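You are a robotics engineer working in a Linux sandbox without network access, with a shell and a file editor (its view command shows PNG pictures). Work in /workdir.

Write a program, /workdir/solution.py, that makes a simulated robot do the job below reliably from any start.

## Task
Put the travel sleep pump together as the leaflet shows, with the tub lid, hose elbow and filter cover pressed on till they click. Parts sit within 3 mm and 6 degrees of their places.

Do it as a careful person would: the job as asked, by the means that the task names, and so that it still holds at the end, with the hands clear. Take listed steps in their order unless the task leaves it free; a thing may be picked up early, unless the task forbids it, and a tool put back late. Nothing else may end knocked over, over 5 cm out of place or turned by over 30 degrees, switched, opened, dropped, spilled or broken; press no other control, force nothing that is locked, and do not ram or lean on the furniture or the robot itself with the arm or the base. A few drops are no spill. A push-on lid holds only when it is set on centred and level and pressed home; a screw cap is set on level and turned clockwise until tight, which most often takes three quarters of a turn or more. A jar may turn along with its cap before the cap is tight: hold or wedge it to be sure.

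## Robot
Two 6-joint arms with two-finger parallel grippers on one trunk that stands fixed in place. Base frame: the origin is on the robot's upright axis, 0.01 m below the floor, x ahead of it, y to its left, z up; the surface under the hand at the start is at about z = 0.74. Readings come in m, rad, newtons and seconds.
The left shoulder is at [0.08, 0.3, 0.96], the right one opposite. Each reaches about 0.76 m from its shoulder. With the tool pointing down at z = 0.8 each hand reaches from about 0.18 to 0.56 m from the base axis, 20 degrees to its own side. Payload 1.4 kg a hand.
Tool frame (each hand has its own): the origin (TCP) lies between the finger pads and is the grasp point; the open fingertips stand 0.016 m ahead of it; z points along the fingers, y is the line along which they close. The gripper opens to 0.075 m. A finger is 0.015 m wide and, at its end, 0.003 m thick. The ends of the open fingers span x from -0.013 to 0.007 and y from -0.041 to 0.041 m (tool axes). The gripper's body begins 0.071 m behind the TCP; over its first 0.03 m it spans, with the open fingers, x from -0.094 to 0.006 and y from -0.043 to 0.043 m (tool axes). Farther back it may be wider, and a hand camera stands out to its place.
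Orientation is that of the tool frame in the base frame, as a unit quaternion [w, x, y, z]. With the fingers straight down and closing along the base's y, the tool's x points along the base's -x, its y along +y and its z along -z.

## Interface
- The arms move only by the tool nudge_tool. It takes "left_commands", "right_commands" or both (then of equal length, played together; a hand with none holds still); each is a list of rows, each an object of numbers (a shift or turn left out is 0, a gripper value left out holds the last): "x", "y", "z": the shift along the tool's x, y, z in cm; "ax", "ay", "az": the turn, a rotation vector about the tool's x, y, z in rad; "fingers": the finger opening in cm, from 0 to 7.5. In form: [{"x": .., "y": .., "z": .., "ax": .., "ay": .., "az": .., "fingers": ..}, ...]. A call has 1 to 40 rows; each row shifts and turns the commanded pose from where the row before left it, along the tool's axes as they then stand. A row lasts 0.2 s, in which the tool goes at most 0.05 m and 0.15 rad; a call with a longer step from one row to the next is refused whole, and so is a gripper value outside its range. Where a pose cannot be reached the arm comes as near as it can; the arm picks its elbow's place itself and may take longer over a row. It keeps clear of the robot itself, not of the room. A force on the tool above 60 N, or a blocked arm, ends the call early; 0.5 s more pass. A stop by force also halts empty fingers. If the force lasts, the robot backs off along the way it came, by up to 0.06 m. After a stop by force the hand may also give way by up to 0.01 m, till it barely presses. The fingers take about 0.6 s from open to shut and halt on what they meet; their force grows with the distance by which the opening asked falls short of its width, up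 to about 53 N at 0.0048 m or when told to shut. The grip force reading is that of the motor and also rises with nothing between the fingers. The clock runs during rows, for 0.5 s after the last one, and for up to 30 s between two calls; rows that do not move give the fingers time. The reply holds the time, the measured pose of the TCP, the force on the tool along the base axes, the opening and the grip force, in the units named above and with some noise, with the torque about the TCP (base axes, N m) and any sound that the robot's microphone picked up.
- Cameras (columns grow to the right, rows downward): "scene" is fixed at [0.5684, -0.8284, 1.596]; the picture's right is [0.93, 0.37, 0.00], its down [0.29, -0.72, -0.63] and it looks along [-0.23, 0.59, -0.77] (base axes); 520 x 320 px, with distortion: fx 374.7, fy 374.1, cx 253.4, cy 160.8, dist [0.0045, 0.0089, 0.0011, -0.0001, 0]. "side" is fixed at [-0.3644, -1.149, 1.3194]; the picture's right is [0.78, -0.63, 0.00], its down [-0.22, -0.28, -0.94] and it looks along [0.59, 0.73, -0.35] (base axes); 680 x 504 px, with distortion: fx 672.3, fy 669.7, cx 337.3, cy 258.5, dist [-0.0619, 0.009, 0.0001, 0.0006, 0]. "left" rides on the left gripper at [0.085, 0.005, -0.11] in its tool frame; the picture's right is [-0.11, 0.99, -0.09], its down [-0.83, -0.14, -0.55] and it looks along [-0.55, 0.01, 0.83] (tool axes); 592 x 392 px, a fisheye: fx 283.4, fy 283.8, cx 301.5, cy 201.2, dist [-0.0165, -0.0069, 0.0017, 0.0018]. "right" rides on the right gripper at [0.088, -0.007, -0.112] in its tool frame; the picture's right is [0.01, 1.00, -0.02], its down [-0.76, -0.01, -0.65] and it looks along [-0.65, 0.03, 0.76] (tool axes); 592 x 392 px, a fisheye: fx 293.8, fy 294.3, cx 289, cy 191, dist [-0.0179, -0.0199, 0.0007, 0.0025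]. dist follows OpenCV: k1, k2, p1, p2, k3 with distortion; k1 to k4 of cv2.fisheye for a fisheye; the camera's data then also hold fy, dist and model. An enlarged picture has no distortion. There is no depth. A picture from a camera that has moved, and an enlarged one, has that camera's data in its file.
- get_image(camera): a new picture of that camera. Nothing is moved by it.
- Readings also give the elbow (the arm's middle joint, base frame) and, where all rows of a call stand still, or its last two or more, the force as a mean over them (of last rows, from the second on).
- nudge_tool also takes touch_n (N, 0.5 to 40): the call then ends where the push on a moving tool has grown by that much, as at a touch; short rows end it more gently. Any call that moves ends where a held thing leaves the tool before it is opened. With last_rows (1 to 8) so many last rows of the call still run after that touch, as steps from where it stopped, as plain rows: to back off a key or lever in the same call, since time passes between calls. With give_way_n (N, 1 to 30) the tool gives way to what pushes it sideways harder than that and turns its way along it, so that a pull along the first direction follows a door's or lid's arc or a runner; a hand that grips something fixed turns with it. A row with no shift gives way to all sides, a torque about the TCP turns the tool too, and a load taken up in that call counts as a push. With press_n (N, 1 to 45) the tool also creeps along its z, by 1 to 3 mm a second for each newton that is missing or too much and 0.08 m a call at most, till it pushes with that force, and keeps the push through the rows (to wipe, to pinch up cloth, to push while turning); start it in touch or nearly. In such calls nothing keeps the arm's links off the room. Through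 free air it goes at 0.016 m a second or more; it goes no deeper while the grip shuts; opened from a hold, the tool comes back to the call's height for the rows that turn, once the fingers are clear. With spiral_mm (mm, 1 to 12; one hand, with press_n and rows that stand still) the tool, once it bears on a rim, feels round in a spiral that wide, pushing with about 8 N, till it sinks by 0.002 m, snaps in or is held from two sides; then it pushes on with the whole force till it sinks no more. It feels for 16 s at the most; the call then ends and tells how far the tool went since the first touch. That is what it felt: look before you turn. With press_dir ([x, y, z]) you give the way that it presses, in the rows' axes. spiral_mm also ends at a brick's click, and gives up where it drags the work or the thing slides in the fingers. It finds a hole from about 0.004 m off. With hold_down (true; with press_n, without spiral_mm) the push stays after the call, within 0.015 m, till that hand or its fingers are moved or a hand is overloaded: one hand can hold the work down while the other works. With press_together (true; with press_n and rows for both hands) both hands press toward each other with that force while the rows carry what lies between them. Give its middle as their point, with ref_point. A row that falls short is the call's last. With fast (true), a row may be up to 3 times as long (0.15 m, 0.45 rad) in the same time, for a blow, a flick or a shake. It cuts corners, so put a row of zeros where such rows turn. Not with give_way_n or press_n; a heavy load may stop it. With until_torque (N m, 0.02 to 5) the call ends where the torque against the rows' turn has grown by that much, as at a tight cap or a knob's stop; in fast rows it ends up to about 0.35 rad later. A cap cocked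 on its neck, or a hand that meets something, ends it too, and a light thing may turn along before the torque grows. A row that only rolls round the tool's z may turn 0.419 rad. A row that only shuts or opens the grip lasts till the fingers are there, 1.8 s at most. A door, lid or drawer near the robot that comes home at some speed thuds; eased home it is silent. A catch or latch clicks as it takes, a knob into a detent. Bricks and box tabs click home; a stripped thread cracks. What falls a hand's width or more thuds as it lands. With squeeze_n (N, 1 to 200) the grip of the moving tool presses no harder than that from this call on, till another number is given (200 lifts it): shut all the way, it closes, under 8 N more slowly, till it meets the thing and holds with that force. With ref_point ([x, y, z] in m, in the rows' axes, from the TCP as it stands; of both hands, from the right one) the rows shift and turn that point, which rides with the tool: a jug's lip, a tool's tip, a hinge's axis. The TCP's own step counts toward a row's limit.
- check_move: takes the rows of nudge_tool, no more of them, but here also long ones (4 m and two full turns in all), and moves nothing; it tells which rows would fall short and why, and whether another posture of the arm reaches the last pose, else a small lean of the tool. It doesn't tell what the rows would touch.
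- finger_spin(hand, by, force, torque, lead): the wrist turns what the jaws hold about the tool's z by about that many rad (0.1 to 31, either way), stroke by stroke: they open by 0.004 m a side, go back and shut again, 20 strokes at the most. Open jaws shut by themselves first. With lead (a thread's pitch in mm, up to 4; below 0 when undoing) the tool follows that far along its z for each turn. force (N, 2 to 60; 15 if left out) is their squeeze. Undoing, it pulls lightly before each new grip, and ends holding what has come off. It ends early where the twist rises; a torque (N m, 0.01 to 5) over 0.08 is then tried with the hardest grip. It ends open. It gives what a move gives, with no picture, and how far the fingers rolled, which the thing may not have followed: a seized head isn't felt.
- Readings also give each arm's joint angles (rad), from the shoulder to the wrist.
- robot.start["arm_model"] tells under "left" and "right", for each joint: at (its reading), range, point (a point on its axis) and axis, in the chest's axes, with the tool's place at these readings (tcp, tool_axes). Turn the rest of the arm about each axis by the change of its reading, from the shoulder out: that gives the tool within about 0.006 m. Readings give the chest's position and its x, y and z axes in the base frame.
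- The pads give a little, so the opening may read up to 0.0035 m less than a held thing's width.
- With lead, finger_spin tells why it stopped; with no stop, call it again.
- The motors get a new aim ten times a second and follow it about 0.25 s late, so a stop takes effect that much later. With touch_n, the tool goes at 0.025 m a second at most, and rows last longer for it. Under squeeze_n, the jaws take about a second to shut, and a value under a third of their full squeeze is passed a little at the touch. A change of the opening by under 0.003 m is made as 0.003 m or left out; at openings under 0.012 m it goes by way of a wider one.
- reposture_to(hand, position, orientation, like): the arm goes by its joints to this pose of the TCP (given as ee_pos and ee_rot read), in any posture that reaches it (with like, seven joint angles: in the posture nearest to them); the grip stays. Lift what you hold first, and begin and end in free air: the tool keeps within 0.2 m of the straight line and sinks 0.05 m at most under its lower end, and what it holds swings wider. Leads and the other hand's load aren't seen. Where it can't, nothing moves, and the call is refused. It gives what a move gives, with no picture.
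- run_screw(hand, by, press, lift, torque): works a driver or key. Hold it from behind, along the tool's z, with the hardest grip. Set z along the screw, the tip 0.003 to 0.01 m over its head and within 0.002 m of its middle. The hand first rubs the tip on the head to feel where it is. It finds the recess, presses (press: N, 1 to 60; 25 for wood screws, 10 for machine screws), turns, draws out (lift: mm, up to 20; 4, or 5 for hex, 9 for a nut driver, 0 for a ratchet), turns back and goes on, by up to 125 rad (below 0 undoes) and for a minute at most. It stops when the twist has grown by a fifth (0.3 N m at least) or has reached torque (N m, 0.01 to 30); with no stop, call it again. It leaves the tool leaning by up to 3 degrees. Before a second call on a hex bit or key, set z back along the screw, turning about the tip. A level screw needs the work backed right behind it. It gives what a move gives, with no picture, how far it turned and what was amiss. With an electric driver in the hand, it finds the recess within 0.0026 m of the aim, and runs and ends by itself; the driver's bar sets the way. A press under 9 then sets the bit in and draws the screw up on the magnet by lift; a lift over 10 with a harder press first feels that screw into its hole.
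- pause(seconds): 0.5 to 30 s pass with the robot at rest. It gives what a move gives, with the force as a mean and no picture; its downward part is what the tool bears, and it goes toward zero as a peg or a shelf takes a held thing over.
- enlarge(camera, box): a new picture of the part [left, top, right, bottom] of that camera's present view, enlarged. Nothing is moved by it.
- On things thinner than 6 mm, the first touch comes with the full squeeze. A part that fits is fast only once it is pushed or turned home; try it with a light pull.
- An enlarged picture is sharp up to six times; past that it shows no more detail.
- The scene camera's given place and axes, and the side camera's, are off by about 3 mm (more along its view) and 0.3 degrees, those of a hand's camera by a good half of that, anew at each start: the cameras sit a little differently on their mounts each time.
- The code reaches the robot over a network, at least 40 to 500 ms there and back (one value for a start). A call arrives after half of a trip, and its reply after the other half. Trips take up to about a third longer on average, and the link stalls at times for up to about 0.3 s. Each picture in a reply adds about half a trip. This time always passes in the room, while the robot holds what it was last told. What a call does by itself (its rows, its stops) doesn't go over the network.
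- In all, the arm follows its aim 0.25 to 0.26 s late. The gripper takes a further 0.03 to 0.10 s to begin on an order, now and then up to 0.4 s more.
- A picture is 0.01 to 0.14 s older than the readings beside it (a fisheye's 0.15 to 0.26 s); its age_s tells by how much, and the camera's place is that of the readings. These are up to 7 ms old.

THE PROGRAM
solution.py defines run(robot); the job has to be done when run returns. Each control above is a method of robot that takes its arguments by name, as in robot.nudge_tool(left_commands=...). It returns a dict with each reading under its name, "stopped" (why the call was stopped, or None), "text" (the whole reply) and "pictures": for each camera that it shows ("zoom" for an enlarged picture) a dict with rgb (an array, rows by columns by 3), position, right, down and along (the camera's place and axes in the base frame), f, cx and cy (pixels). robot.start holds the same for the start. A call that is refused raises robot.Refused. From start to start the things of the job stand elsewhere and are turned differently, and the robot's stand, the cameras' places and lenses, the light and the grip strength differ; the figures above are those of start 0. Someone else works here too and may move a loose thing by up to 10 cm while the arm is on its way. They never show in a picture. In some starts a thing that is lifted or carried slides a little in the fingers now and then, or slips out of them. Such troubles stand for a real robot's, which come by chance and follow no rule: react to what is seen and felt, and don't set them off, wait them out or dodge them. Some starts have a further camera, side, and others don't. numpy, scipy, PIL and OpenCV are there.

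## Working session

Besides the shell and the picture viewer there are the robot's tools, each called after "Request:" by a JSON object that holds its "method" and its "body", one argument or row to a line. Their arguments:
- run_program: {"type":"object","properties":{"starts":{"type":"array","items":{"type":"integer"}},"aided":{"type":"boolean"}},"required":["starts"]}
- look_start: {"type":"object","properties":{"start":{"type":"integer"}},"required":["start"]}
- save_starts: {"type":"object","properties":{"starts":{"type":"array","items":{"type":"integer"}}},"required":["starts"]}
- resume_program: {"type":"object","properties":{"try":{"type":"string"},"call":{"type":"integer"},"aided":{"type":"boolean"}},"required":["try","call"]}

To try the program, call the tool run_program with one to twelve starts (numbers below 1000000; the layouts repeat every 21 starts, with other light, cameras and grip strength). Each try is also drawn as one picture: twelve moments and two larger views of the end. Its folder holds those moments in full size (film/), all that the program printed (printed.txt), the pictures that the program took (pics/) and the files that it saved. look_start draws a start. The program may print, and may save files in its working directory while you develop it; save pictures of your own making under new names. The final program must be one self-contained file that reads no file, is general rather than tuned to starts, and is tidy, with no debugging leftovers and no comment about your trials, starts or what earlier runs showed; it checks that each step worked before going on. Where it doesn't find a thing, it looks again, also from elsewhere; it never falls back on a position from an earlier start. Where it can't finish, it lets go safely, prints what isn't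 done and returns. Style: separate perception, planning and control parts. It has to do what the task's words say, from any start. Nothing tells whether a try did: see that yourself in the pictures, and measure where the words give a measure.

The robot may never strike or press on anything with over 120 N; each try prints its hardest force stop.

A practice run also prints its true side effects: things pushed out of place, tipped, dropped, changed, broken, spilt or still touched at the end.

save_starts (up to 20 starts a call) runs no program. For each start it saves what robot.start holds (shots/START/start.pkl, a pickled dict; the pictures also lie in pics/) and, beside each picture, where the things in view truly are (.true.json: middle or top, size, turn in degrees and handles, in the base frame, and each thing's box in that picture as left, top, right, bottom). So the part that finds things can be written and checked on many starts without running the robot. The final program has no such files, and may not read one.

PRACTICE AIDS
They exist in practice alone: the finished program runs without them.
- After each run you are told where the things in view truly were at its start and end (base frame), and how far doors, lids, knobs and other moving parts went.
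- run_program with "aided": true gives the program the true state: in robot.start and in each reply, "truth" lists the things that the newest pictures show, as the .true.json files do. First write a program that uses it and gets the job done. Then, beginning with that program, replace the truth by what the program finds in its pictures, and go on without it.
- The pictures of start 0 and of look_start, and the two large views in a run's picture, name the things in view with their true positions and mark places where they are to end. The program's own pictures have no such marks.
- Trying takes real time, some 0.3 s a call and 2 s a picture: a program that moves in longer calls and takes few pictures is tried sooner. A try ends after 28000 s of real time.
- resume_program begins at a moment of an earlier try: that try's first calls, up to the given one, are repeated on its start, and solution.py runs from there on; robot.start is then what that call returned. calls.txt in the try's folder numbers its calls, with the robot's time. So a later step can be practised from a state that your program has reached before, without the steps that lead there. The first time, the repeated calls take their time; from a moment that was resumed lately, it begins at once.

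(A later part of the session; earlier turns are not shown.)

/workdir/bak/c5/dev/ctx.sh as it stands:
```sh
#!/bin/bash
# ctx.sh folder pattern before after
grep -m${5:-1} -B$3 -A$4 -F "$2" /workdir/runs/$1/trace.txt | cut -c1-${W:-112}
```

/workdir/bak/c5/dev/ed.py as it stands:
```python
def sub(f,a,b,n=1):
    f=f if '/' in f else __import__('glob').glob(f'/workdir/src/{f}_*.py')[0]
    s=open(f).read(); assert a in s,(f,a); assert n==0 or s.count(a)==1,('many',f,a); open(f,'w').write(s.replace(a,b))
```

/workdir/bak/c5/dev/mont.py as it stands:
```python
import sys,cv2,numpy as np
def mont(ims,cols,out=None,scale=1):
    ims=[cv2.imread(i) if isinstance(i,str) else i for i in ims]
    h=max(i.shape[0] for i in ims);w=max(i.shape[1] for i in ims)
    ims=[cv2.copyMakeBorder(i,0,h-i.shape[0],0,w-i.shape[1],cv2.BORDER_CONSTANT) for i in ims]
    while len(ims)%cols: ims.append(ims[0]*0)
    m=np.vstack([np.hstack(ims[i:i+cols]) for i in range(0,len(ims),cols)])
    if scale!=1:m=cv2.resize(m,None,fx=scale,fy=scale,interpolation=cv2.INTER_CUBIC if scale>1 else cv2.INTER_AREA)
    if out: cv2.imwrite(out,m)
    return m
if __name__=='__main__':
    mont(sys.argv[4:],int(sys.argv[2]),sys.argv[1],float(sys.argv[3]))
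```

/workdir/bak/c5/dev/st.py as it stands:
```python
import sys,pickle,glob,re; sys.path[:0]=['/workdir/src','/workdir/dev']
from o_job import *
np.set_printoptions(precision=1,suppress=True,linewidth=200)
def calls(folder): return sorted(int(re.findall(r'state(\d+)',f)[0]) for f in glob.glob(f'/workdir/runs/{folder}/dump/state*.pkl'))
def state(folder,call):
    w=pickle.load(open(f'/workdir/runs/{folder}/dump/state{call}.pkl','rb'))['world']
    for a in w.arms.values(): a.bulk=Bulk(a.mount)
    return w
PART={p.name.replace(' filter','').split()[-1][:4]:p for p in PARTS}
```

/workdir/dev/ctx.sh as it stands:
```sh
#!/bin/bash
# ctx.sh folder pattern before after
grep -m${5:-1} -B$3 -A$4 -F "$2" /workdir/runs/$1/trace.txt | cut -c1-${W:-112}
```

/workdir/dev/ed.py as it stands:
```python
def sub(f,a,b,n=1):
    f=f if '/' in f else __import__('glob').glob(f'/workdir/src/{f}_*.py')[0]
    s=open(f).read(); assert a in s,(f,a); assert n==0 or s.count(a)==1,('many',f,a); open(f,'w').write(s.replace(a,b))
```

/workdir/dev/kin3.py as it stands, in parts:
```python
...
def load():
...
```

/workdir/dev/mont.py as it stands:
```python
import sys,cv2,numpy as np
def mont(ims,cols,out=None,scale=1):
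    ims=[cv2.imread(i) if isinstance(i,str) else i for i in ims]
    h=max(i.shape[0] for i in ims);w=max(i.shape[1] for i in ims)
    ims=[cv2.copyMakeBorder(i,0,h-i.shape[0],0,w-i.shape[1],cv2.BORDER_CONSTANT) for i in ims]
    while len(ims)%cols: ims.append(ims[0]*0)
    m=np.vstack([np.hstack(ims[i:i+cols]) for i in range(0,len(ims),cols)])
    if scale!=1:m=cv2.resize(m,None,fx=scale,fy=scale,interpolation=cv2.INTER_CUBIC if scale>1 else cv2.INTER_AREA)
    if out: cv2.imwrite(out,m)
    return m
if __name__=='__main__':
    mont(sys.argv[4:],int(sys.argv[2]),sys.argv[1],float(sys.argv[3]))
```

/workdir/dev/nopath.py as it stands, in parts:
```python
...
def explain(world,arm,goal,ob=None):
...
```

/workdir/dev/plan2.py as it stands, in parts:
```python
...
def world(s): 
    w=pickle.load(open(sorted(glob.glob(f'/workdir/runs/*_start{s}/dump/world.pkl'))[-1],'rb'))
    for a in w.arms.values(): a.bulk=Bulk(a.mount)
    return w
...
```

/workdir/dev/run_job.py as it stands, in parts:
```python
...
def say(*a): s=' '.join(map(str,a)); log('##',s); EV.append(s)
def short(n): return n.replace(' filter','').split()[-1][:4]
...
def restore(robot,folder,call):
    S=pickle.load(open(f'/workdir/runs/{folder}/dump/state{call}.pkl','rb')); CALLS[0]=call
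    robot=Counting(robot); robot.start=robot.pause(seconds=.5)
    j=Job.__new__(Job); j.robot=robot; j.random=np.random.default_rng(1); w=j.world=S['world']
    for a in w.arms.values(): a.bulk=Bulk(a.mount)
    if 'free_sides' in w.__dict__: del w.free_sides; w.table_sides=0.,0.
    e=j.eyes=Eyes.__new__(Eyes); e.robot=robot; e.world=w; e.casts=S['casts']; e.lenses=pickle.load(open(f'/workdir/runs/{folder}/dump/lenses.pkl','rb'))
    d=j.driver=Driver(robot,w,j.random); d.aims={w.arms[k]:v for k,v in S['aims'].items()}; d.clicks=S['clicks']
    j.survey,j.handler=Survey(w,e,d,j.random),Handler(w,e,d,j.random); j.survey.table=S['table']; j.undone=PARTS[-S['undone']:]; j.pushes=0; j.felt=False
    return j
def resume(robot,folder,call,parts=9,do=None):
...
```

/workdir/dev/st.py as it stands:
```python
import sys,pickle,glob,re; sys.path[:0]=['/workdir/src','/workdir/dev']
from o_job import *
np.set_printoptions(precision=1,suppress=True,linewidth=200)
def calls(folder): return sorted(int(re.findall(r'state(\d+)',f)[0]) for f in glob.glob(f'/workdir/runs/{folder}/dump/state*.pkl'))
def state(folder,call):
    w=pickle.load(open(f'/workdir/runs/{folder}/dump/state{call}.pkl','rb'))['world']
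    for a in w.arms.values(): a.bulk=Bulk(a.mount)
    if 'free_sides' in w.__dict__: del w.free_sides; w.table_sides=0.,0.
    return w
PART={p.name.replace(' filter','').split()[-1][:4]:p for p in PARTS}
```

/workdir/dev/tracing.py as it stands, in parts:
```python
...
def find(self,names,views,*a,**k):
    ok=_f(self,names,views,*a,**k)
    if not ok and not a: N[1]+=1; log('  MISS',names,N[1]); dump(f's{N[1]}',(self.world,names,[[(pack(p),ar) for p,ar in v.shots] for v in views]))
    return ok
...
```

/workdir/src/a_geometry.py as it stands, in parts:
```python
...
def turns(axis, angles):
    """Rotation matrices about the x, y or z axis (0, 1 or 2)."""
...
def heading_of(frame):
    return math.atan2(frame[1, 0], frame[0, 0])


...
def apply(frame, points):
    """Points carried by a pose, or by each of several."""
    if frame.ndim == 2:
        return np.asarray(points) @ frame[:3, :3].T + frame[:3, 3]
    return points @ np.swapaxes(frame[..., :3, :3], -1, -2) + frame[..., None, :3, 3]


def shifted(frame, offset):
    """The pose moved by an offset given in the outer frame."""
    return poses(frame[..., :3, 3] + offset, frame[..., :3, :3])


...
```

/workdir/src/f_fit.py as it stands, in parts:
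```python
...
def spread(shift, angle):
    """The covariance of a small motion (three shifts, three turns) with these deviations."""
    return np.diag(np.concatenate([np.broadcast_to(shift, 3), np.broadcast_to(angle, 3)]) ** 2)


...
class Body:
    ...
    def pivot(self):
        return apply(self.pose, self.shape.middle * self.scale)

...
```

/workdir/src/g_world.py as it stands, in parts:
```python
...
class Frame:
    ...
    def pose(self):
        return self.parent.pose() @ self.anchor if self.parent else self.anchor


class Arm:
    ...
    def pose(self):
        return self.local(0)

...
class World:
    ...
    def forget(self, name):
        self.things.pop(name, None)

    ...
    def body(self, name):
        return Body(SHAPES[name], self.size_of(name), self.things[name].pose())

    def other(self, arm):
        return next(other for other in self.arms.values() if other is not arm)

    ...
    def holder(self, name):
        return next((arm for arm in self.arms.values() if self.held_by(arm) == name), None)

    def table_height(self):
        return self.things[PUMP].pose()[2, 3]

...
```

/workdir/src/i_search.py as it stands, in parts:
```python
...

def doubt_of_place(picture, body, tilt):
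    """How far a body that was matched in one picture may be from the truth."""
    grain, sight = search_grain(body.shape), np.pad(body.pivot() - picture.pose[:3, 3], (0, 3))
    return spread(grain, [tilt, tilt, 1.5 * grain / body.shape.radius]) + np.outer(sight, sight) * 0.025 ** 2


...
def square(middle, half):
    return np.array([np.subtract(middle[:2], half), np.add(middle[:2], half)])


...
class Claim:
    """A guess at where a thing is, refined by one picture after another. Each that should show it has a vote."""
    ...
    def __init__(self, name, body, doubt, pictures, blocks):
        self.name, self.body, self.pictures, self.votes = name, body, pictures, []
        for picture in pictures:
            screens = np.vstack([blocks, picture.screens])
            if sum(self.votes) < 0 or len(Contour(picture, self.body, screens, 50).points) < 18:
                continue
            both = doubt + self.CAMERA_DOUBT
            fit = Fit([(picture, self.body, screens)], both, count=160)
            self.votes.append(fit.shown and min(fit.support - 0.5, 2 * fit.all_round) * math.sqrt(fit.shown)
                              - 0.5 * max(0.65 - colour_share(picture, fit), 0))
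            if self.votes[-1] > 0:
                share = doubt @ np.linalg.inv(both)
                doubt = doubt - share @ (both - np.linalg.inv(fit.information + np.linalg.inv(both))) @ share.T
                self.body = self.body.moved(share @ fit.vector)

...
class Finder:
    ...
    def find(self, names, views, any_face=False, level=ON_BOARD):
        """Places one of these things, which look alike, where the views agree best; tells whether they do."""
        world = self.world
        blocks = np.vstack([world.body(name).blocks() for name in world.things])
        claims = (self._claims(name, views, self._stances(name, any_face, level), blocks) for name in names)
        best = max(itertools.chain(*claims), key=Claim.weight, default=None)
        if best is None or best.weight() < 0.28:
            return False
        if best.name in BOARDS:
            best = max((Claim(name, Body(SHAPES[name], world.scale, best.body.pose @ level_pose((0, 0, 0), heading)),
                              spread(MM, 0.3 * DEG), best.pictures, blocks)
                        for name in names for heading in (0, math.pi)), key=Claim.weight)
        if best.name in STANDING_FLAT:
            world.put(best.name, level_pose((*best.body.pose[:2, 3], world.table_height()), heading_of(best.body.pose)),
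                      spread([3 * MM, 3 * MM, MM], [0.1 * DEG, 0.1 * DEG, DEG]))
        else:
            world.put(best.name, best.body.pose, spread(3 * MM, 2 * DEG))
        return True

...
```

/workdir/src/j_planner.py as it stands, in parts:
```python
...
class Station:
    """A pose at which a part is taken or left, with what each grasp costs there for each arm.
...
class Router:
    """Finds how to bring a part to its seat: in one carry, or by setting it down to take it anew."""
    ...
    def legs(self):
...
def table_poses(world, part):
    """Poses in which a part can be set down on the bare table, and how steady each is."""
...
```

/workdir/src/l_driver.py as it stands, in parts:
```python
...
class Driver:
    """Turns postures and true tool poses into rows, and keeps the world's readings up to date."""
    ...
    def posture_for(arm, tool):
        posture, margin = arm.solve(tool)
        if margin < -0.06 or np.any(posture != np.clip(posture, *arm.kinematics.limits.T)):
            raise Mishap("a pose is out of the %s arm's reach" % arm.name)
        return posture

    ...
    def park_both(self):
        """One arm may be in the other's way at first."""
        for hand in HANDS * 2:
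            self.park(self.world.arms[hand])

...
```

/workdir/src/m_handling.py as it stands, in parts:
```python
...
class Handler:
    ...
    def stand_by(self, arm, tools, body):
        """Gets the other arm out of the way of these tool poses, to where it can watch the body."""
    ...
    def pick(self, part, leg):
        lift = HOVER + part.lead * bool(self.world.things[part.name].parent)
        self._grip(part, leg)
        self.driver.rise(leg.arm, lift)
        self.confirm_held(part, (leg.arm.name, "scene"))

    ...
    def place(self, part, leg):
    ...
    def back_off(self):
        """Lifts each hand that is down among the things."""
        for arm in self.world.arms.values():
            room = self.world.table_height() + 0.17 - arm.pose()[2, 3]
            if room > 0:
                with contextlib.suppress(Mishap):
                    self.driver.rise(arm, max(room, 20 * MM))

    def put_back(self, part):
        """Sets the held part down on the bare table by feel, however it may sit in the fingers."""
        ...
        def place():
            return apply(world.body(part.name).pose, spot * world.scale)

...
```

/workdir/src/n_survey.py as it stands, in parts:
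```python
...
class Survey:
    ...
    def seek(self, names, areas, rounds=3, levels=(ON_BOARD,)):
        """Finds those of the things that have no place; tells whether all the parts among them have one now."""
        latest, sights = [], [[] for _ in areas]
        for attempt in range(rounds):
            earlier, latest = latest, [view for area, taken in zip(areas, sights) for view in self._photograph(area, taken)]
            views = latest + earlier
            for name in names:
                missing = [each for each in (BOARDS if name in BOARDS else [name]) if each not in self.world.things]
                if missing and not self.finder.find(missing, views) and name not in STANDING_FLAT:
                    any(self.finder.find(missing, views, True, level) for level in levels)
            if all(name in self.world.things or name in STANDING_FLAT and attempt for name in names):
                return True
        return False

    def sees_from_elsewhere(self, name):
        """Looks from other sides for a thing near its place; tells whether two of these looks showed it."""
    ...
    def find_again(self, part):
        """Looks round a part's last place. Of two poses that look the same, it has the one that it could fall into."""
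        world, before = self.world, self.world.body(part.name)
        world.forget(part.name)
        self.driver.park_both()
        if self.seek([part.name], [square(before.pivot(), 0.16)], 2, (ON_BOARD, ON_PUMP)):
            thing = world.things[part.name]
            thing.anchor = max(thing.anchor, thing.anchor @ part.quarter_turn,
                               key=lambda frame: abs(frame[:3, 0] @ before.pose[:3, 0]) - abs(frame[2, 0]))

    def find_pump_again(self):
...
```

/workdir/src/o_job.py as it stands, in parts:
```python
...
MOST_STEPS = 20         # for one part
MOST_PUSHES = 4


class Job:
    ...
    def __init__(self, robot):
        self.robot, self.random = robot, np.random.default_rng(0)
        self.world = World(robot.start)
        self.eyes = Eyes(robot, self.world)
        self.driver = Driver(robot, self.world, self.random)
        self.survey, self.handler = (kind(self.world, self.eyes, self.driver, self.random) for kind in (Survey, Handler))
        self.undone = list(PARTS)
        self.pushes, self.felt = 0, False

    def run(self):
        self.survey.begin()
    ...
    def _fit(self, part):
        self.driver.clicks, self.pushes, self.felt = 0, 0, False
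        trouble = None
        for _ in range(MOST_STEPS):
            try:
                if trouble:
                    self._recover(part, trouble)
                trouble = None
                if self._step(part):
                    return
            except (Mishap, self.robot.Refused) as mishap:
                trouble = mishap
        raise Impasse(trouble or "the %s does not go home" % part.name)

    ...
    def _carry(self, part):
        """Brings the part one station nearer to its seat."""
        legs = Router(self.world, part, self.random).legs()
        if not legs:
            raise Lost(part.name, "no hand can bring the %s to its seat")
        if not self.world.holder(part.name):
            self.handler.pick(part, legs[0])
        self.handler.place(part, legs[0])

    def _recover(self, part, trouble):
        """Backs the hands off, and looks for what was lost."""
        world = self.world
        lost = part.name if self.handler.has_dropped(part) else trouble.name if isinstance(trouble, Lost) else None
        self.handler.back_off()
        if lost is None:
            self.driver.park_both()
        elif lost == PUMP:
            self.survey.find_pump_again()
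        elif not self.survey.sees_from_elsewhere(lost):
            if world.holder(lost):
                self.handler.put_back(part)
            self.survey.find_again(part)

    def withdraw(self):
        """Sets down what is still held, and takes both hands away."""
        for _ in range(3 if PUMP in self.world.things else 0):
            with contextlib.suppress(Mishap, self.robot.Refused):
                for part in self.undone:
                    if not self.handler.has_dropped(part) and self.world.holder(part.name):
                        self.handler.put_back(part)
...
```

View /workdir/view/a.png

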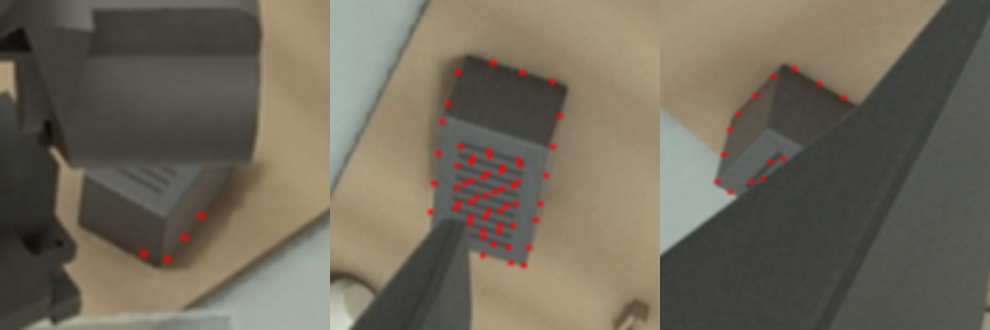

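```bash
cd /workdir/dev && cat > /tmp/t.py <<'E'
import sys; sys.path.insert(0,'/workdir/dev')
from nopath import *
w=state('044_start135',676); part=PART['cove']; rnd=np.random.default_rng(0)
leg=Router(w,part,rnd).legs()[0]; arm=leg.arm
goal=Driver.posture_for(arm,shifted(leg.end.body.pose@leg.grasp,part.hover*w.scale*UP))
explain(w,arm,goal); print(w.other(arm).pose()[:3,3]*1e3)
E
OPENBLAS_NUM_THREADS=1 python /tmp/t.py; cd ..; python - <<'E'
import glob,json,collections
# which things lie on another face in the saved starts
S=collections.defaultdict(list)
for s in range(21):
    seen={}
    for f in glob.glob(f'shots/{s}/pics/*.true.json'):
        d=json.load(open(f)); 
        for t in (d if isinstance(d,list) else d.get('things',d.get('truth',[]))): seen[t['name']]=t
    if s==0: print(seen.get('filter cover'))
E
```

```text
sides [-0.511, 0.542] start [-0.44, 0.09, 1.79, 1.27, -0.02, -0.43] goal [0.95, 1.06, 1.22, -0.36, -1.07, 0.31] tool [532.2 122.8 874.5]
0.13 pc -1.22 c -1.22 at 50/54 fe 0.04 pt [ 357.7  178.3 1055.1] d -18.3 allow 15.0 self 160.9
0.18 pc -1.17 c -1.17 at 52/54 fe 0.03 pt [ 357.8  178.4 1052.5] d -17.5 allow 15.0 self 160.7
0.24 pc -1.39 c -1.39 at 52/57 fe 0.18 pt [ 384.1  213.2 1092.8] d -31.9 allow 15.0 self 153.7
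[ 325.6  232.2 1012.4]
{'name': 'filter cover', 'centre': [0.581, 0.037, 0.766], 'size': [0.06, 0.037, 0.035], 'yaw': -10.0, 'tilt': 0, 'foot_top_z': [0.748, 0.783], 'box': [147, 250, 177, 286]}
```

```bash
cd /workdir && python - <<'E'
import sys; sys.path.insert(0,'dev')
from ed import sub
sub('o','''        if not self.world.holder(part.name):
            self.handler.pick(part, legs[0])
        self.handler.place(part, legs[0])
''','''        leg = legs[0]
        if self.world.holder(part.name):
            self.handler.stand_by(leg.arm, [leg.end.body.pose @ leg.grasp], leg.end.body)
        else:
            self.handler.pick(part, leg)
            self.setbacks = 0
        self.handler.place(part, leg)
''')
sub('o','''        self.handler.back_off()
        if lost is None:
            self.driver.park_both()
        elif lost == PUMP:
            self.survey.find_pump_again()
        elif not self.survey.sees_from_elsewhere(lost):
            if world.holder(lost):
                self.handler.put_back(part)
            self.survey.find_again(part)
''','''        self.handler.back_off()
        self.setbacks += 1
        if lost == PUMP:
            self.survey.find_pump_again()
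        elif self.setbacks > MOST_SETBACKS or lost and not self.survey.sees_from_elsewhere(lost):
            self._begin_anew(part)
        elif lost is None:
            self.driver.park_both()

    def _begin_anew(self, part):
        """Gives up what is believed of a part, and the hold on it."""
        if self.world.holder(part.name):
            self.handler.put_back(part)
        self.setbacks = 0
        self.survey.find_again(part)
''')
sub('o','''MOST_PUSHES = 4
''','''MOST_PUSHES = 4
MOST_SETBACKS = 3       # before a part is looked for anew
''')
sub('o','''        self.pushes, self.felt = 0, False

    def run''','''        self.pushes, self.setbacks, self.felt = 0, 0, False

    def run''')
sub('o','''        self.driver.clicks, self.pushes, self.felt = 0, 0, False
''','''        self.driver.clicks, self.pushes, self.setbacks, self.felt = 0, 0, 0, False
''')
sub('/workdir/dev/run_job.py','j.pushes=0;','j.pushes=j.setbacks=0;')
sub('n','''                if missing and not self.finder.find(missing, views) and name not in STANDING_FLAT:''','''                if missing and not self.finder.find(missing, views) and attempt and name not in STANDING_FLAT:''')
sub('n','''[square(before.pivot(), 0.16)], 2, ''','''[square(before.pivot(), 0.16)], 3, ''')
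E
sed -n '/def _recover/,/def withdraw/p' src/o_job.py
```

```text
    def _recover(self, part, trouble):
        """Backs the hands off, and looks for what was lost."""
        world = self.world
        lost = part.name if self.handler.has_dropped(part) else trouble.name if isinstance(trouble, Lost) else None
        self.handler.back_off()
        self.setbacks += 1
        if lost == PUMP:
            self.survey.find_pump_again()
        elif self.setbacks > MOST_SETBACKS or lost and not self.survey.sees_from_elsewhere(lost):
            self._begin_anew(part)
        elif lost is None:
            self.driver.park_both()

    def _begin_anew(self, part):
        """Gives up what is believed of a part, and the hold on it."""
        if self.world.holder(part.name):
            self.handler.put_back(part)
        self.setbacks = 0
        self.survey.find_again(part)

    def withdraw(self):
```

```bash
cd /workdir && python - <<'E'
import sys; sys.path.insert(0,'dev')
from ed import sub
sub('i','''def doubt_of_place(''','''def look_alikes(shape):
    """The turns about its middle that leave a shape's outline about as it was."""
    size = np.ptp(shape.points, axis=0)
    return [pose(shape.middle, rotation) @ pose(-shape.middle) for rotation in Rotation.create_group("O").as_matrix()
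            if np.allclose(np.abs(rotation @ size), size, rtol=0.1)]


def doubt_of_place(''')
sub('i','''        self.name, self.body, self.pictures, self.votes = name, body, pictures, []
''','''        self.name, self.body, self.pictures, self.votes = name, body, pictures, []
        self.explained = 0.0    # the greatest length of edges that it accounts for in a picture
''')
sub('i','''            if self.votes[-1] > 0:
''','''            length = fit.evidence.weights.sum() * fit.evidence.contours[0].spacing
            self.explained = max(self.explained, (fit.support - 0.3) * length)
            if self.votes[-1] > 0:
''')
sub('i','''        if best.name in STANDING_FLAT:
            world.put(''','''        if any_face:
            best = max((Claim(best.name, best.body.at(best.body.pose @ turned), spread(MM, DEG), best.pictures, blocks)
                        for turned in look_alikes(best.body.shape)), key=lambda claim: claim.explained)
        if best.name in STANDING_FLAT:
            world.put(''')
open('/workdir/dev/run_job.py','a').write('''
def lay(j,part,up):
    """dev: put the part on the table with its axis `up` pointing up"""
    for _ in range(3):
        R=Router(j.world,part,j.random); old=part.rests
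        part.rests=[(r,h,1.) for r,h,s in old]; 
        rot=Rotation.align_vectors([UP],[up])[0].as_matrix(); h=-(part.shape.ends.reshape(-1,3)@rot[2]).min()
        spots={tuple(np.round(apply(f,part.shape.middle)[:2],2)) for f,s in table_poses(j.world,part)}; part.rests=old
        R.seats=[Station(j.world,part,R.grasps,pose((*(np.array(s)-(turns(2,a*DEG)@rot@part.shape.middle)[:2]),j.world.table_height()+h*j.world.scale),turns(2,a*DEG)@rot)) for s in spots for a in range(0,360,30)]
        L=R.legs(); j.handler.pick(part,L[0]); j.handler.place(part,L[0])
        if len(L)==1: break
    say('laid',short(part.name),np.round(j.world.body(part.name).pose[2,:3],1)); j.world.forget(part.name); j.driver.park_both()
    j.survey.seek([part.name],j.survey.table,rounds=4)
    say('found',np.round(j.world.body(part.name).pose[2,:3],1) if part.name in j.world.things else None)
''')
E
grep "== step" runs/044_start96/trace.txt | cut -c1-60 | paste - - ; cd dev; python - <<'E'
from st import *
for p in PARTS: print(p.name,len(look_alikes(p.shape)),[(r[2].round(1).tolist(),round(s,2)) for r,h,s in p.rests])
E
```

```text
== step water tub call 60 cpu 56	== step water tub call 107 cpu 63
== step baffle call 114 cpu 63	== step baffle call 180 cpu 70
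== step tub seal call 187 cpu 71	== step tub seal call 225 cpu 80
== step tub seal call 253 cpu 81	== step tub lid call 260 cpu 81
== step tub lid call 299 cpu 86	== step hose elbow call 306 cpu 86
== step hose elbow call 335 cpu 112	== step hose elbow call 391 cpu 116
== step pleated filter call 398 cpu 116	== step pleated filter call 444 cpu 121
== step coarse filter call 451 cpu 121	== step coarse filter call 478 cpu 157
== step coarse filter call 528 cpu 163	== step filter cover call 536 cpu 164
== step filter cover call 593 cpu 168	
water tub 8 [([0.0, 0.0, 1.0], np.float64(0.97)), ([1.0, 0.0, 0.0], np.float64(1.03)), ([-0.0, 0.0, -1.0], np.float64(0.97)), ([0.0, 1.0, 0.0], np.float64(0.52))]
baffle 8 [([0.0, 0.0, 1.0], np.float64(0.04)), ([0.0, 1.0, 0.0], np.float64(13.72))]
tub seal 4 [([0.0, 0.0, 1.0], np.float64(5.06)), ([-0.0, 0.0, -1.0], np.float64(6.52))]
tub lid 4 [([0.0, 0.0, 1.0], np.float64(1.44)), ([-0.0, 0.0, -1.0], np.float64(0.99)), ([0.7, 0.0, -0.7], np.float64(0.04))]
hose elbow 8 [([0.0, 0.0, 1.0], np.float64(0.23)), ([1.0, -0.1, 0.0], np.float64(0.39)), ([-1.0, -0.1, 0.0], np.float64(0.39)), ([-0.0, 0.0, -1.0], np.float64(0.23)), ([0.1, 1.0, 0.0], np.float64(0.07)), ([-0.0, -1.0, 0.0], np.float64(0.07)), ([0.1, -0.6, 0.8], np.float64(0.05))]
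pleated filter 4 [([0.0, 0.0, 1.0], np.float64(0.15)), ([0.0, 1.0, 0.0], np.float64(4.73)), ([1.0, 0.0, 0.0], np.float64(0.14))]
coarse filter 4 [([0.0, 0.0, 1.0], np.float64(0.3)), ([0.0, 1.0, 0.0], np.float64(2.55)), ([1.0, 0.0, 0.0], np.float64(0.25))]
filter cover 8 [([0.0, 0.0, 1.0], np.float64(1.02)), ([-0.0, 0.0, -1.0], np.float64(1.02)), ([0.0, 1.0, 0.0], np.float64(0.91)), ([1.0, 0.0, 0.0], np.float64(0.56))]
```

```bash
cd /workdir && cat > dev/mk.sh <<'E'
#!/bin/bash
# mk.sh folder call partindex upvector
cat > /workdir/solution.py <<EE
import sys; sys.path[:0]=['/workdir/src','/workdir/dev']
from run_job import *
def do(j):
    p=j.undone[0]; lay(j,p,$3); j._fit(p)
def run(robot): resume(robot,'$1',$2,do=do)
EE
E
chmod +x dev/mk.sh; dev/mk.sh 044_start96 536 "(0,1,0)"
```

```text
(no output)
```

Request:
{"method": "resume_program", "body": {
  "try": "044_start96",
  "call": 536
}}

```text
start 96: the program ran to its end; ended at 1015 s after 185 calls; force stops 0; side effects: none; picture: runs/045_start96/film.png
truly, at the start (base frame, m): travel sleep pump middle [0.5, 0.021, 0.779], turned 163.0 degrees; water tub middle [0.587, -0.25, 0.77], turned 31.0 degrees; baffle middle [0.516, -0.284, 0.766], turned 104.0 degrees; tub seal middle [0.414, -0.295, 0.754], turned -88.0 degrees; pleated filter middle [0.512, 0.254, 0.756], turned -60.0 degrees; coarse filter middle [0.576, 0.219, 0.756], turned -88.0 degrees; tub lid middle [0.529, -0.375, 0.768], turned -126.0 degrees; hose elbow middle [0.707, 0.237, 0.754], turned 77.0 degrees; filter cover middle [0.481, 0.33, 0.758], turned 145.0 degrees; parts board middle [0.476, -0.339, 0.744], turned -88.0 degrees
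truly, at the end (base frame, m): travel sleep pump middle [0.5, 0.021, 0.779], turned 163.0 degrees; water tub middle [0.44, 0.039, 0.778], turned 163.0 degrees; baffle middle [0.439, 0.039, 0.778], turned 163.0 degrees; tub seal middle [0.44, 0.039, 0.808], turned -17.0 degrees; pleated filter middle [0.535, -0.014, 0.827], turned -17.0 degrees; coarse filter middle [0.532, -0.027, 0.828], turned 163.0 degrees; tub lid middle [0.44, 0.039, 0.823], turned -17.0 degrees; hose elbow middle [0.437, 0.03, 0.846], turned 163.0 degrees; filter cover middle [0.533, -0.022, 0.829], turned 163.0 degrees; leaflet middle [0.795, -0.07, 0.866], turned -90.0 degrees; parts board middle [0.476, -0.339, 0.744], turned -88.0 degrees; parts board middle [0.609, 0.3, 0.742], turned -81.0 degrees
laid cove [ 0.  1. -0.]; found [ 0. -1. -0.]; covex2
```

```bash
cd /workdir && grep "##\|search\|MISS\|fit.*cover" runs/045_start96/trace.txt | cut -c1-140; python dev/mont.py view/a.png 5 0.55 $(grep "fit.*cover" runs/045_start96/trace.txt | sed 's/ *fit\([0-9]*\).*/runs\/045_start96\/ov\/\1.jpg/' | sed -n 4,13p)
```

```text
## route cove L56(54,-36)2.6 short 0.0 tcp [ 0.   6.2 30.9]
  fit1 left filter cover sup 0.96 shown 1.00 [-1.8 -1.8 2.7|0.8 -0.0 0.2] r0.40 c0.96 
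  fit2 scene filter cover sup 0.94 shown 0.29 [0.5 0.0 -0.2|-0.2 -0.3 -0.0] r0.09 c1.00 
  fit3 left filter cover sup 0.94 shown 1.00 [-0.6 0.8 -0.5|0.5 0.1 0.2] r0.35 c0.75 
  fit4 left filter cover sup 0.93 shown 0.99 [-0.2 -0.4 1.1|-0.5 0.1 0.1] r0.24 c1.00 
  fit5 left filter cover sup 0.88 shown 1.00 [-0.2 -0.3 0.3|-1.0 0.4 0.0] r0.19 c1.00 
## laid cove [ 0.  1. -0.]
  search filter cover 6 views 25st 3.3s [-34] at [690   6 759] [-46] at [694  22 759]
  MISS ['filter cover'] 1
  search filter cover 10 views 25st 5.7s [-18] at [694  18 759] [-34] at [690   6 759]
  MISS ['filter cover'] 2
  search filter cover 10 views 148st 16.6s [13 48 41 39 35] at [353 204 751] [15 39 24 22  3] at [352 204 750]
## found [ 0. -1. -0.]
## route cove L56(-38,53)3.9+L35(29,29)2.1 short 0.0 tcp [-0.  -6.8 30.4]
  fit6 left filter cover sup 0.99 shown 1.00 [-1.5 -1.6 1.5|-0.2 0.3 -0.2] r0.36 c1.00 
  fit7 left filter cover sup 0.99 shown 1.00 [-0.2 -0.9 0.1|-0.3 0.2 -0.1] r0.36 c1.00 
  fit8 left filter cover sup 0.90 shown 1.00 [0.6 1.1 1.2|-0.9 0.4 0.1] r0.19 c1.00 
  fit9 left filter cover sup 0.94 shown 1.00 [0.0 0.0 -0.2|-0.6 0.9 0.1] r0.25 c1.00 
## route cove L35(30,30)2.1 short 0.0 tcp [-2.6  0.  27.4]
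  fit10 left filter cover sup 0.95 shown 1.00 [0.9 -0.3 -0.9|-0.3 0.8 -0.3] r0.31 c1.00 
  fit11 left filter cover sup 0.95 shown 1.00 [-0.3 -0.1 0.1|0.0 0.0 -0.0] r0.30 c1.00 
  fit12 left filter cover sup 0.91 shown 1.00 [0.0 -0.0 0.1|0.0 0.1 0.0] r0.18 c1.00 
  fit16 left filter cover sup 0.91 shown 1.00 [0.0 -0.0 0.0|0.0 0.0 0.0] r0.18 c1.00 
  fit17 right filter cover sup 0.71 shown 0.45 [0.3 0.1 -1.0|0.2 0.1 -0.1] r0.13 c0.92 
  fit18 scene filter cover sup 0.63 shown 0.44 [0.3 0.4 -0.3|0.0 -0.0 -0.2] r0.01 c1.00 
  fit22 left filter cover sup 0.88 shown 1.00 [-0.2 0.1 0.1|-0.0 -0.0 0.0] r0.15 c1.00 
  fit23 right filter cover sup 0.77 shown 0.43 [0.1 0.1 -0.7|0.2 0.1 -0.1] r0.22 c0.97 
  fit24 scene filter cover sup 0.69 shown 0.44 [0.1 0.2 -0.3|0.0 0.0 -0.1] r0.18 c1.00 
  fit28 left filter cover sup 0.93 shown 1.00 [-0.0 0.5 0.9|-0.1 -0.1 0.2] r0.28 c1.00 
  fit29 right filter cover sup 0.84 shown 0.58 [0.5 -0.5 -0.6|-0.4 -0.3 0.4] r0.31 c1.00 
  fit30 scene filter cover sup 0.82 shown 0.58 [0.3 0.4 -0.1|0.1 -0.1 -0.4] r0.28 c1.00 
## misfit [0.1 -0.1 -0.6|-0.0 -0.2 0.4] p-0.4
## HOME filter cover
```

View /workdir/view/a.png

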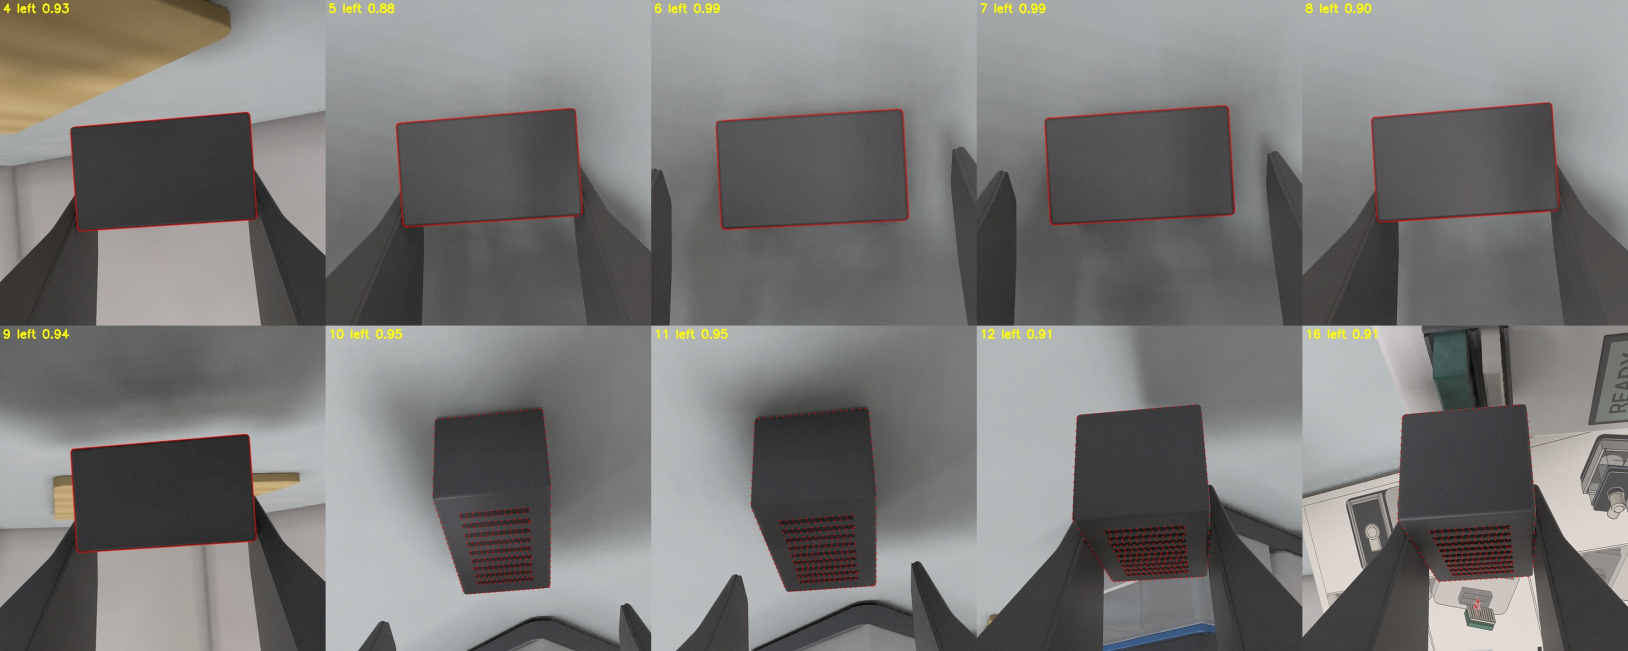

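```bash
cd /workdir && dev/mk.sh 044_start96 398 "(0,1,0)"
```

```text
(no output)
```

Request:
{"method": "resume_program", "body": {
  "try": "044_start96",
  "call": 398
}}

```text
start 96: the program ran to its end; ended at 748 s after 144 calls; force stops 0; side effects: none; picture: runs/046_start96/film.png
truly, at the start (base frame, m): travel sleep pump middle [0.5, 0.021, 0.779], turned 163.0 degrees; water tub middle [0.587, -0.25, 0.77], turned 31.0 degrees; baffle middle [0.516, -0.284, 0.766], turned 104.0 degrees; tub seal middle [0.414, -0.295, 0.754], turned -88.0 degrees; pleated filter middle [0.512, 0.254, 0.756], turned -60.0 degrees; coarse filter middle [0.576, 0.219, 0.756], turned -88.0 degrees; tub lid middle [0.529, -0.375, 0.768], turned -126.0 degrees; hose elbow middle [0.707, 0.237, 0.754], turned 77.0 degrees; filter cover middle [0.481, 0.33, 0.758], turned 145.0 degrees; parts board middle [0.476, -0.339, 0.744], turned -88.0 degrees
truly, at the end (base frame, m): travel sleep pump middle [0.5, 0.021, 0.779], turned 163.0 degrees; water tub middle [0.44, 0.039, 0.778], turned 163.0 degrees; baffle middle [0.439, 0.039, 0.778], turned 163.0 degrees; tub seal middle [0.44, 0.039, 0.808], turned -17.0 degrees; pleated filter middle [0.535, -0.014, 0.827], turned -17.0 degrees; coarse filter middle [0.576, 0.219, 0.756], turned -88.0 degrees; tub lid middle [0.44, 0.039, 0.823], turned -17.0 degrees; hose elbow middle [0.437, 0.03, 0.846], turned 163.0 degrees; filter cover middle [0.481, 0.33, 0.758], turned 145.0 degrees; leaflet middle [0.795, -0.07, 0.866], turned -90.0 degrees; parts board middle [0.476, -0.339, 0.744], turned -88.0 degrees; parts board middle [0.609, 0.3, 0.742], turned -81.0 degrees
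laid plea [-0.  1. -0.]; found [0. 1. 0.]; pleax2
```

```bash
cd /workdir && dev/mk.sh 044_start96 260 "(0,0.001,-1)"
```

```text
(no output)
```

Request:
{"method": "resume_program", "body": {
  "try": "044_start96",
  "call": 260
}}

```text
start 96: the program ran to its end; ended at 335 s after 1 calls; force stops 0; side effects: none; picture: runs/047_start96/film.png
truly, at the start (base frame, m): travel sleep pump middle [0.5, 0.021, 0.779], turned 163.0 degrees; water tub middle [0.587, -0.25, 0.77], turned 31.0 degrees; baffle middle [0.516, -0.284, 0.766], turned 104.0 degrees; tub seal middle [0.414, -0.295, 0.754], turned -88.0 degrees; pleated filter middle [0.512, 0.254, 0.756], turned -60.0 degrees; coarse filter middle [0.576, 0.219, 0.756], turned -88.0 degrees; tub lid middle [0.529, -0.375, 0.768], turned -126.0 degrees; hose elbow middle [0.707, 0.237, 0.754], turned 77.0 degrees; filter cover middle [0.481, 0.33, 0.758], turned 145.0 degrees; parts board middle [0.476, -0.339, 0.744], turned -88.0 degrees
truly, at the end (base frame, m): travel sleep pump middle [0.5, 0.021, 0.779], turned 163.0 degrees; water tub middle [0.439, 0.04, 0.778], turned 163.0 degrees; baffle middle [0.439, 0.04, 0.778], turned 163.0 degrees; tub seal middle [0.439, 0.039, 0.808], turned -17.0 degrees; pleated filter middle [0.512, 0.254, 0.756], turned -60.0 degrees; coarse filter middle [0.576, 0.219, 0.756], turned -88.0 degrees; tub lid middle [0.529, -0.375, 0.768], turned -126.0 degrees; hose elbow middle [0.707, 0.237, 0.754], turned 77.0 degrees; filter cover middle [0.481, 0.33, 0.758], turned 145.0 degrees; parts board middle [0.609, 0.3, 0.742], turned -81.0 degrees; leaflet middle [0.795, -0.07, 0.866], turned -90.0 degrees; parts board middle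 [0.476, -0.339, 0.744], turned -88.0 degrees
Traceback (most recent call last):
  File "/workdir/dev/run_job.py", line 54, in resume
    if do: do(j)
           ~~^^^
  File "solution.py", line 4, in do
    p=j.undone[0]; lay(j,p,(0,0.001,-1)); j._fit(p)
                   ~~~^^^^^^^^^^^^^^^^^^
  File "/workdir/dev/run_job.py", line 68, in lay
    L=R.legs(); j.handler.pick(part,L[0]); j.handler.place(part,L[0])
                                    ~^^^
IndexError: list index out of range

lidx0
```

```bash
cd /workdir && dev/mk.sh 044_start96 187 "(0,0.001,-1)"
```

```text
(no output)
```

Request:
{"method": "resume_program", "body": {
  "try": "044_start96",
  "call": 187
}}

```text
start 96: the program ran to its end; ended at 245 s after 1 calls; force stops 0; side effects: the hand isn't clear of pump tub; picture: runs/048_start96/film.png
truly, at the start (base frame, m): travel sleep pump middle [0.5, 0.021, 0.779], turned 163.0 degrees; water tub middle [0.587, -0.25, 0.77], turned 31.0 degrees; baffle middle [0.516, -0.284, 0.766], turned 104.0 degrees; tub seal middle [0.414, -0.295, 0.754], turned -88.0 degrees; pleated filter middle [0.512, 0.254, 0.756], turned -60.0 degrees; coarse filter middle [0.576, 0.219, 0.756], turned -88.0 degrees; tub lid middle [0.529, -0.375, 0.768], turned -126.0 degrees; hose elbow middle [0.707, 0.237, 0.754], turned 77.0 degrees; filter cover middle [0.481, 0.33, 0.758], turned 145.0 degrees; parts board middle [0.476, -0.339, 0.744], turned -88.0 degrees
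truly, at the end (base frame, m): travel sleep pump middle [0.5, 0.021, 0.779], turned 163.0 degrees; water tub middle [0.439, 0.04, 0.778], turned 163.0 degrees; baffle middle [0.44, 0.04, 0.778], turned 163.0 degrees; tub seal middle [0.414, -0.295, 0.754], turned -88.0 degrees; pleated filter middle [0.512, 0.254, 0.756], turned -60.0 degrees; coarse filter middle [0.576, 0.219, 0.756], turned -88.0 degrees; tub lid middle [0.529, -0.375, 0.768], turned -126.0 degrees; hose elbow middle [0.707, 0.237, 0.754], turned 77.0 degrees; filter cover middle [0.481, 0.33, 0.758], turned 145.0 degrees; parts board middle [0.609, 0.3, 0.742], turned -81.0 degrees; leaflet middle [0.795, -0.07, 0.866], turned -90.0 degrees; parts board middle [0.476, -0.339, 0.744], turned -88.0 degrees
Traceback (most recent call last):
  File "/workdir/dev/run_job.py", line 54, in resume
    if do: do(j)
           ~~^^^
  File "solution.py", line 4, in do
    p=j.undone[0]; lay(j,p,(0,0.001,-1)); j._fit(p)
                   ~~~^^^^^^^^^^^^^^^^^^
  File "/workdir/dev/run_job.py", line 68, in lay
    L=R.legs(); j.handler.pick(part,L[0]); j.handler.place(part,L[0])
                                    ~^^^
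IndexError: list index out of range

sealx0
```

```bash
cd /workdir; W=120 dev/ctx.sh 044_start88 '[363]' 22 8; echo; W=120 dev/ctx.sh 044_start88 '[649]' 6 14
```

```text
t471 r set_fingers<_grip z153.5 e(-0 -1 -2) F(3 -0 -0) o75.1 
t476 r travel<_grip z71.5 e(0 2 -1) F(-0 -0 2) o75.1 
  fit118 right hose elbow sup 0.76 shown 0.63 [-1.9 1.0 -2.1|-0.2 0.7 0.5] r0.23 c0.65 
t478 r set_fingers<_grip z70.8 e(-1 1 -2) F(-2 -0 1) o64.9 
t480 r settle<_grip z52.8 e(-1 0 -1) F(-2 -0 2) o64.9 
  fit119 right hose elbow sup 0.75 shown 0.41 [-0.1 -0.7 0.0|-0.6 0.0 0.1] r0.08 c0.88 
t482 r settle<_grip z33.1 e(3 1 2) F(-1 -0 2) o64.9 
t483 r settle<_grip z33.2 e(5 1 4) F(-1 1 3) o64.9 
t484 r settle<_grip z32.8 e(7 2 4) F(1 1 2) o64.9 
t485 r settle<_grip z32.8 e(8 2 5) F(4 0 1) o64.9 
t486 r settle<_grip z32.7 e(9 2 6) F(3 -1 2) o64.9 
t487 r settle<_grip z32.6 e(9 1 6) F(2 1 2) o64.9 
t488 r settle<_grip z32.4 e(9 0 7) F(2 0 0) o64.9 
t489 r settle<_grip z30.6 e(10 1 9) F(-2 0 7) o64.9 
t490 r settle<_grip z29.9 e(11 1 10) F(-3 -0 7) o64.9 
t490 r settle<_grip z29.9 e(12 1 11) F(-0 -1 6) o64.9 
t492 r settle<_grip z29.7 e(12 1 12) F(-2 -1 6) o64.9 
t492 r settle<_grip z29.6 e(13 0 12) F(-2 0 6) o64.9 
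t493 r settle<_grip z28.7 e(14 0 12) F(0 0 7) o64.9 
t494 r settle<_grip z28.7 e(14 0 12) F(0 0 7) o64.9 
t495 r settle<_grip z29.7 e(14 -0 13) F(2 3 5) o64.9 
t496 r settle<_grip z29.6 e(13 -0 12) F(-2 -0 5) o64.9 
## ! [363] the fingers did not get to the hose elbow
t501 r rise<back_off z166.9 e(1 1 -3) F(0 0 -2) o64.9 
t505 l travel<park z246.1 e(1 -1 0) F(3 1 2) o74.8 
t508 r travel<park z245.7 e(2 -0 -1) F(3 1 0) o64.9 
== step hose elbow call 366 cpu 147
## route elbo R45(44,-47)5.7+R26(14,14)1.7 short 0.0 tcp [ 9.4  9.7 40.3]
t543 l travel<stand_by z392.7 e(0 0 -2) F(1 1 -2) o74.8 
t545 r set_fingers<_grip z246.0 e(2 -0 -1) F(-3 -1 -2) o75.1 
t548 r travel<_grip z72.2 e(-0 2 -1) F(1 0 2) o75.1 

## route cove R34(1,1)1.7 short 0.0 tcp [ 3.2  0.  23.3]
t945 l travel<stand_by z380.5 e(-1 1 -2) F(1 -1 0) o74.8 
t947 r set_fingers<_grip z153.9 e(1 1 -1) F(-3 -1 -1) o74.5 
t951 r travel<_grip z76.0 e(0 1 1) F(1 1 1) o74.5 
  fit219 right filter cover sup 0.13 shown 1.00 [12.9 -1.0 8.1|-0.6 1.2 3.2] r-0.53 c0.01 REJECT
  fit220 right filter cover sup 0.12 shown 1.00 [15.9 -0.5 6.3|-2.8 2.0 -3.9] r-0.52 c0.01 REJECT
## ! [649] the filter cover is not where it was
t955 r rise<back_off z167.9 e(0 1 -2) F(-0 0 -2) o74.5 
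t960 r travel<view z139.5 e(0 -0 1) F(-1 0 2) o74.5 
  fit221 right pump sup 0.76 shown 0.45 [-0.3 -0.7 0.9|-0.1 0.2 -0.2] r0.07 c1.00 
  fit222 right filter cover sup 0.15 shown 0.95 [4.4 -15.0 -2.6|-14.4 -11.3 5.4] r-0.45 c0.07 REJECT
t964 r travel<view z155.2 e(-1 -0 -1) F(-1 -0 -0) o74.5 
  fit223 right pump sup 0.84 shown 0.32 [-0.2 0.9 0.2|0.1 -0.0 0.2] r0.32 c1.00 
  fit224 right filter cover sup 0.07 shown 1.00 [-14.0 2.3 4.4|7.0 -4.4 -4.2] r-0.55 c0.03 REJECT
t968 l travel<park z246.5 e(1 -2 0) F(-0 -2 0) o74.8 
t973 r travel<park z244.9 e(0 1 -2) F(1 1 -0) o74.5 
t976 r travel<view z268.9 e(-1 -0 -1) F(-3 1 -2) o74.5 
t983 r travel<view z217.3 e(-1 -0 -0) F(-4 0 -1) o74.5 
t988 r travel<park z245.5 e(0 1 -1) F(4 2 1) o74.5 
  search filter cover 3 views 25st 1.4s [46 36 37] at [ 512 -292  753] [17 14 16] at [ 518 -299  752]
== step filter cover call 676 cpu 248
```

```bash
cd /workdir && grep -n "search.*cover\|route elbo\|search.*board" runs/044_start88/trace.txt | cut -c1-150; python dev/mont.py view/a.png 4 0.6 runs/044_start88/ov/{118,119,120,121}.jpg; sed -n '/step hose elbow call 366/,+24p' runs/044_start88/trace.txt | cut -c1-110 | tail -20;  cd dev; python - <<'E'
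from st import *
c=[k for k in calls('044_start88') if k<363][-1]; w=state('044_start88',c); print(c)
for n in w.things: print(n,w.body(n).pivot()*1e3,round(heading_of(w.body(n).pose)/DEG))
E
```

```text
29:  search filter cover 6 views 25st 3.8s [45 43 38] at [ 483 -225  753] [-5] at [ 730 -145  757]
34:  search tub board 6 views 74st 3.2s [15  7] at [525 271 738] [5 6] at [525 272 737]
35:  search filter board 6 views 74st 3.3s [28 27 28] at [ 532 -290  737] [22 19 23] at [ 532 -290  736]
36:  search tub board 6 views 74st 2.7s [15  7] at [525 271 738] [5 6] at [525 272 737]
47:  search tub board 10 views 74st 5.2s [ 6 15 10 14] at [525 274 740] [11  8  5  9] at [525 272 738]
327:## route elbo R45(49,-42)5.2+R26(11,11)1.7 short 0.0 tcp [ 8.3  9.7 36.2]
356:## route elbo R45(44,-47)5.7+R26(14,14)1.7 short 0.0 tcp [ 9.4  9.7 40.3]
391:## route elbo R26(10,9)1.7 short 0.0 tcp [ 0.6  2.2 33.7]
680:  search filter cover 3 views 25st 1.4s [46 36 37] at [ 512 -292  753] [17 14 16] at [ 518 -299  752]
  fit120 right hose elbow sup 0.83 shown 0.69 [-3.0 -1.0 -0.5|0.2 -0.2 -0.1] r0.30 c0.61 
t550 r set_fingers<_grip z73.1 e(1 2 -0) F(-2 -1 1) o64.9 
t552 r settle<_grip z54.5 e(0 1 0) F(-0 0 2) o64.9 
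  fit121 right hose elbow sup 0.80 shown 0.52 [-0.8 -1.1 0.1|-0.4 0.3 -0.1] r0.29 c0.84 
  fit122 scene hose elbow sup 0.69 shown 0.22 [1.2 -0.1 0.2|-0.0 0.1 0.3] r0.05 c0.80 
t554 r settle<_grip z32.7 e(1 2 1) F(-1 1 2) o64.9 
t555 r settle<_grip z29.8 e(4 2 3) F(1 -0 3) o64.9 
t556 r settle<_grip z29.5 e(5 2 3) F(1 0 3) o64.9 
t557 r settle<_grip z29.4 e(7 2 4) F(1 2 4) o64.9 
t558 r settle<_grip z29.4 e(8 2 5) F(-2 1 3) o64.9 
t559 r settle<_grip z29.5 e(9 2 5) F(-0 1 2) o64.9 
t560 r settle<_grip z28.8 e(9 2 5) F(-2 1 3) o64.9 
t561 r settle<_grip z28.8 e(9 1 5) F(-2 -1 3) o64.9 
t562 r settle<_grip z28.8 e(9 1 5) F(-2 -0 3) o64.9 
t565 r set_fingers<_grip z25.0 e(3 -0 1) F(-1 1 3) o43.9 
t567 r rise<pick z66.2 e(1 -0 -4) F(0 1 -2) o43.9 
  fit123 right hose elbow sup 0.84 shown 0.63 [-1.9 0.6 -0.2|1.4 0.4 0.7] r0.22 c0.52 
  fit124 scene hose elbow sup 0.68 shown 0.25 [-0.6 0.9 -0.3|0.1 0.5 0.3] r0.06 c0.91 
t575 r travel<_set_down z65.2 e(-1 0 -1) F(-0 -2 2) o43.9 
  fit125 right hose elbow sup 0.82 shown 0.64 [-0.0 0.1 0.8|0.1 0.2 0.1] r0.20 c0.93 
340
pump [446.  -19.8 774.5] 126
leaflet [799.6  -7.4 862.7] 4
water tub [408.1  31.6 773.8] -54
tub seal [408.   31.7 802.8] 126
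tub lid [408.   31.7 817.5] 126
filter cover [ 483.2 -224.5  752.8] 131
hose elbow [ 575.2 -260.8  750.3] 83
filter board [ 531.8 -290.4  740. ] -91
baffle [408.   31.7 773.1] 126
pleated filter [ 435.5 -324.4  753.6] 19
coarse filter [655.  319.7 742.2] 83
tub board [524.8 273.6 741.9] 94
```

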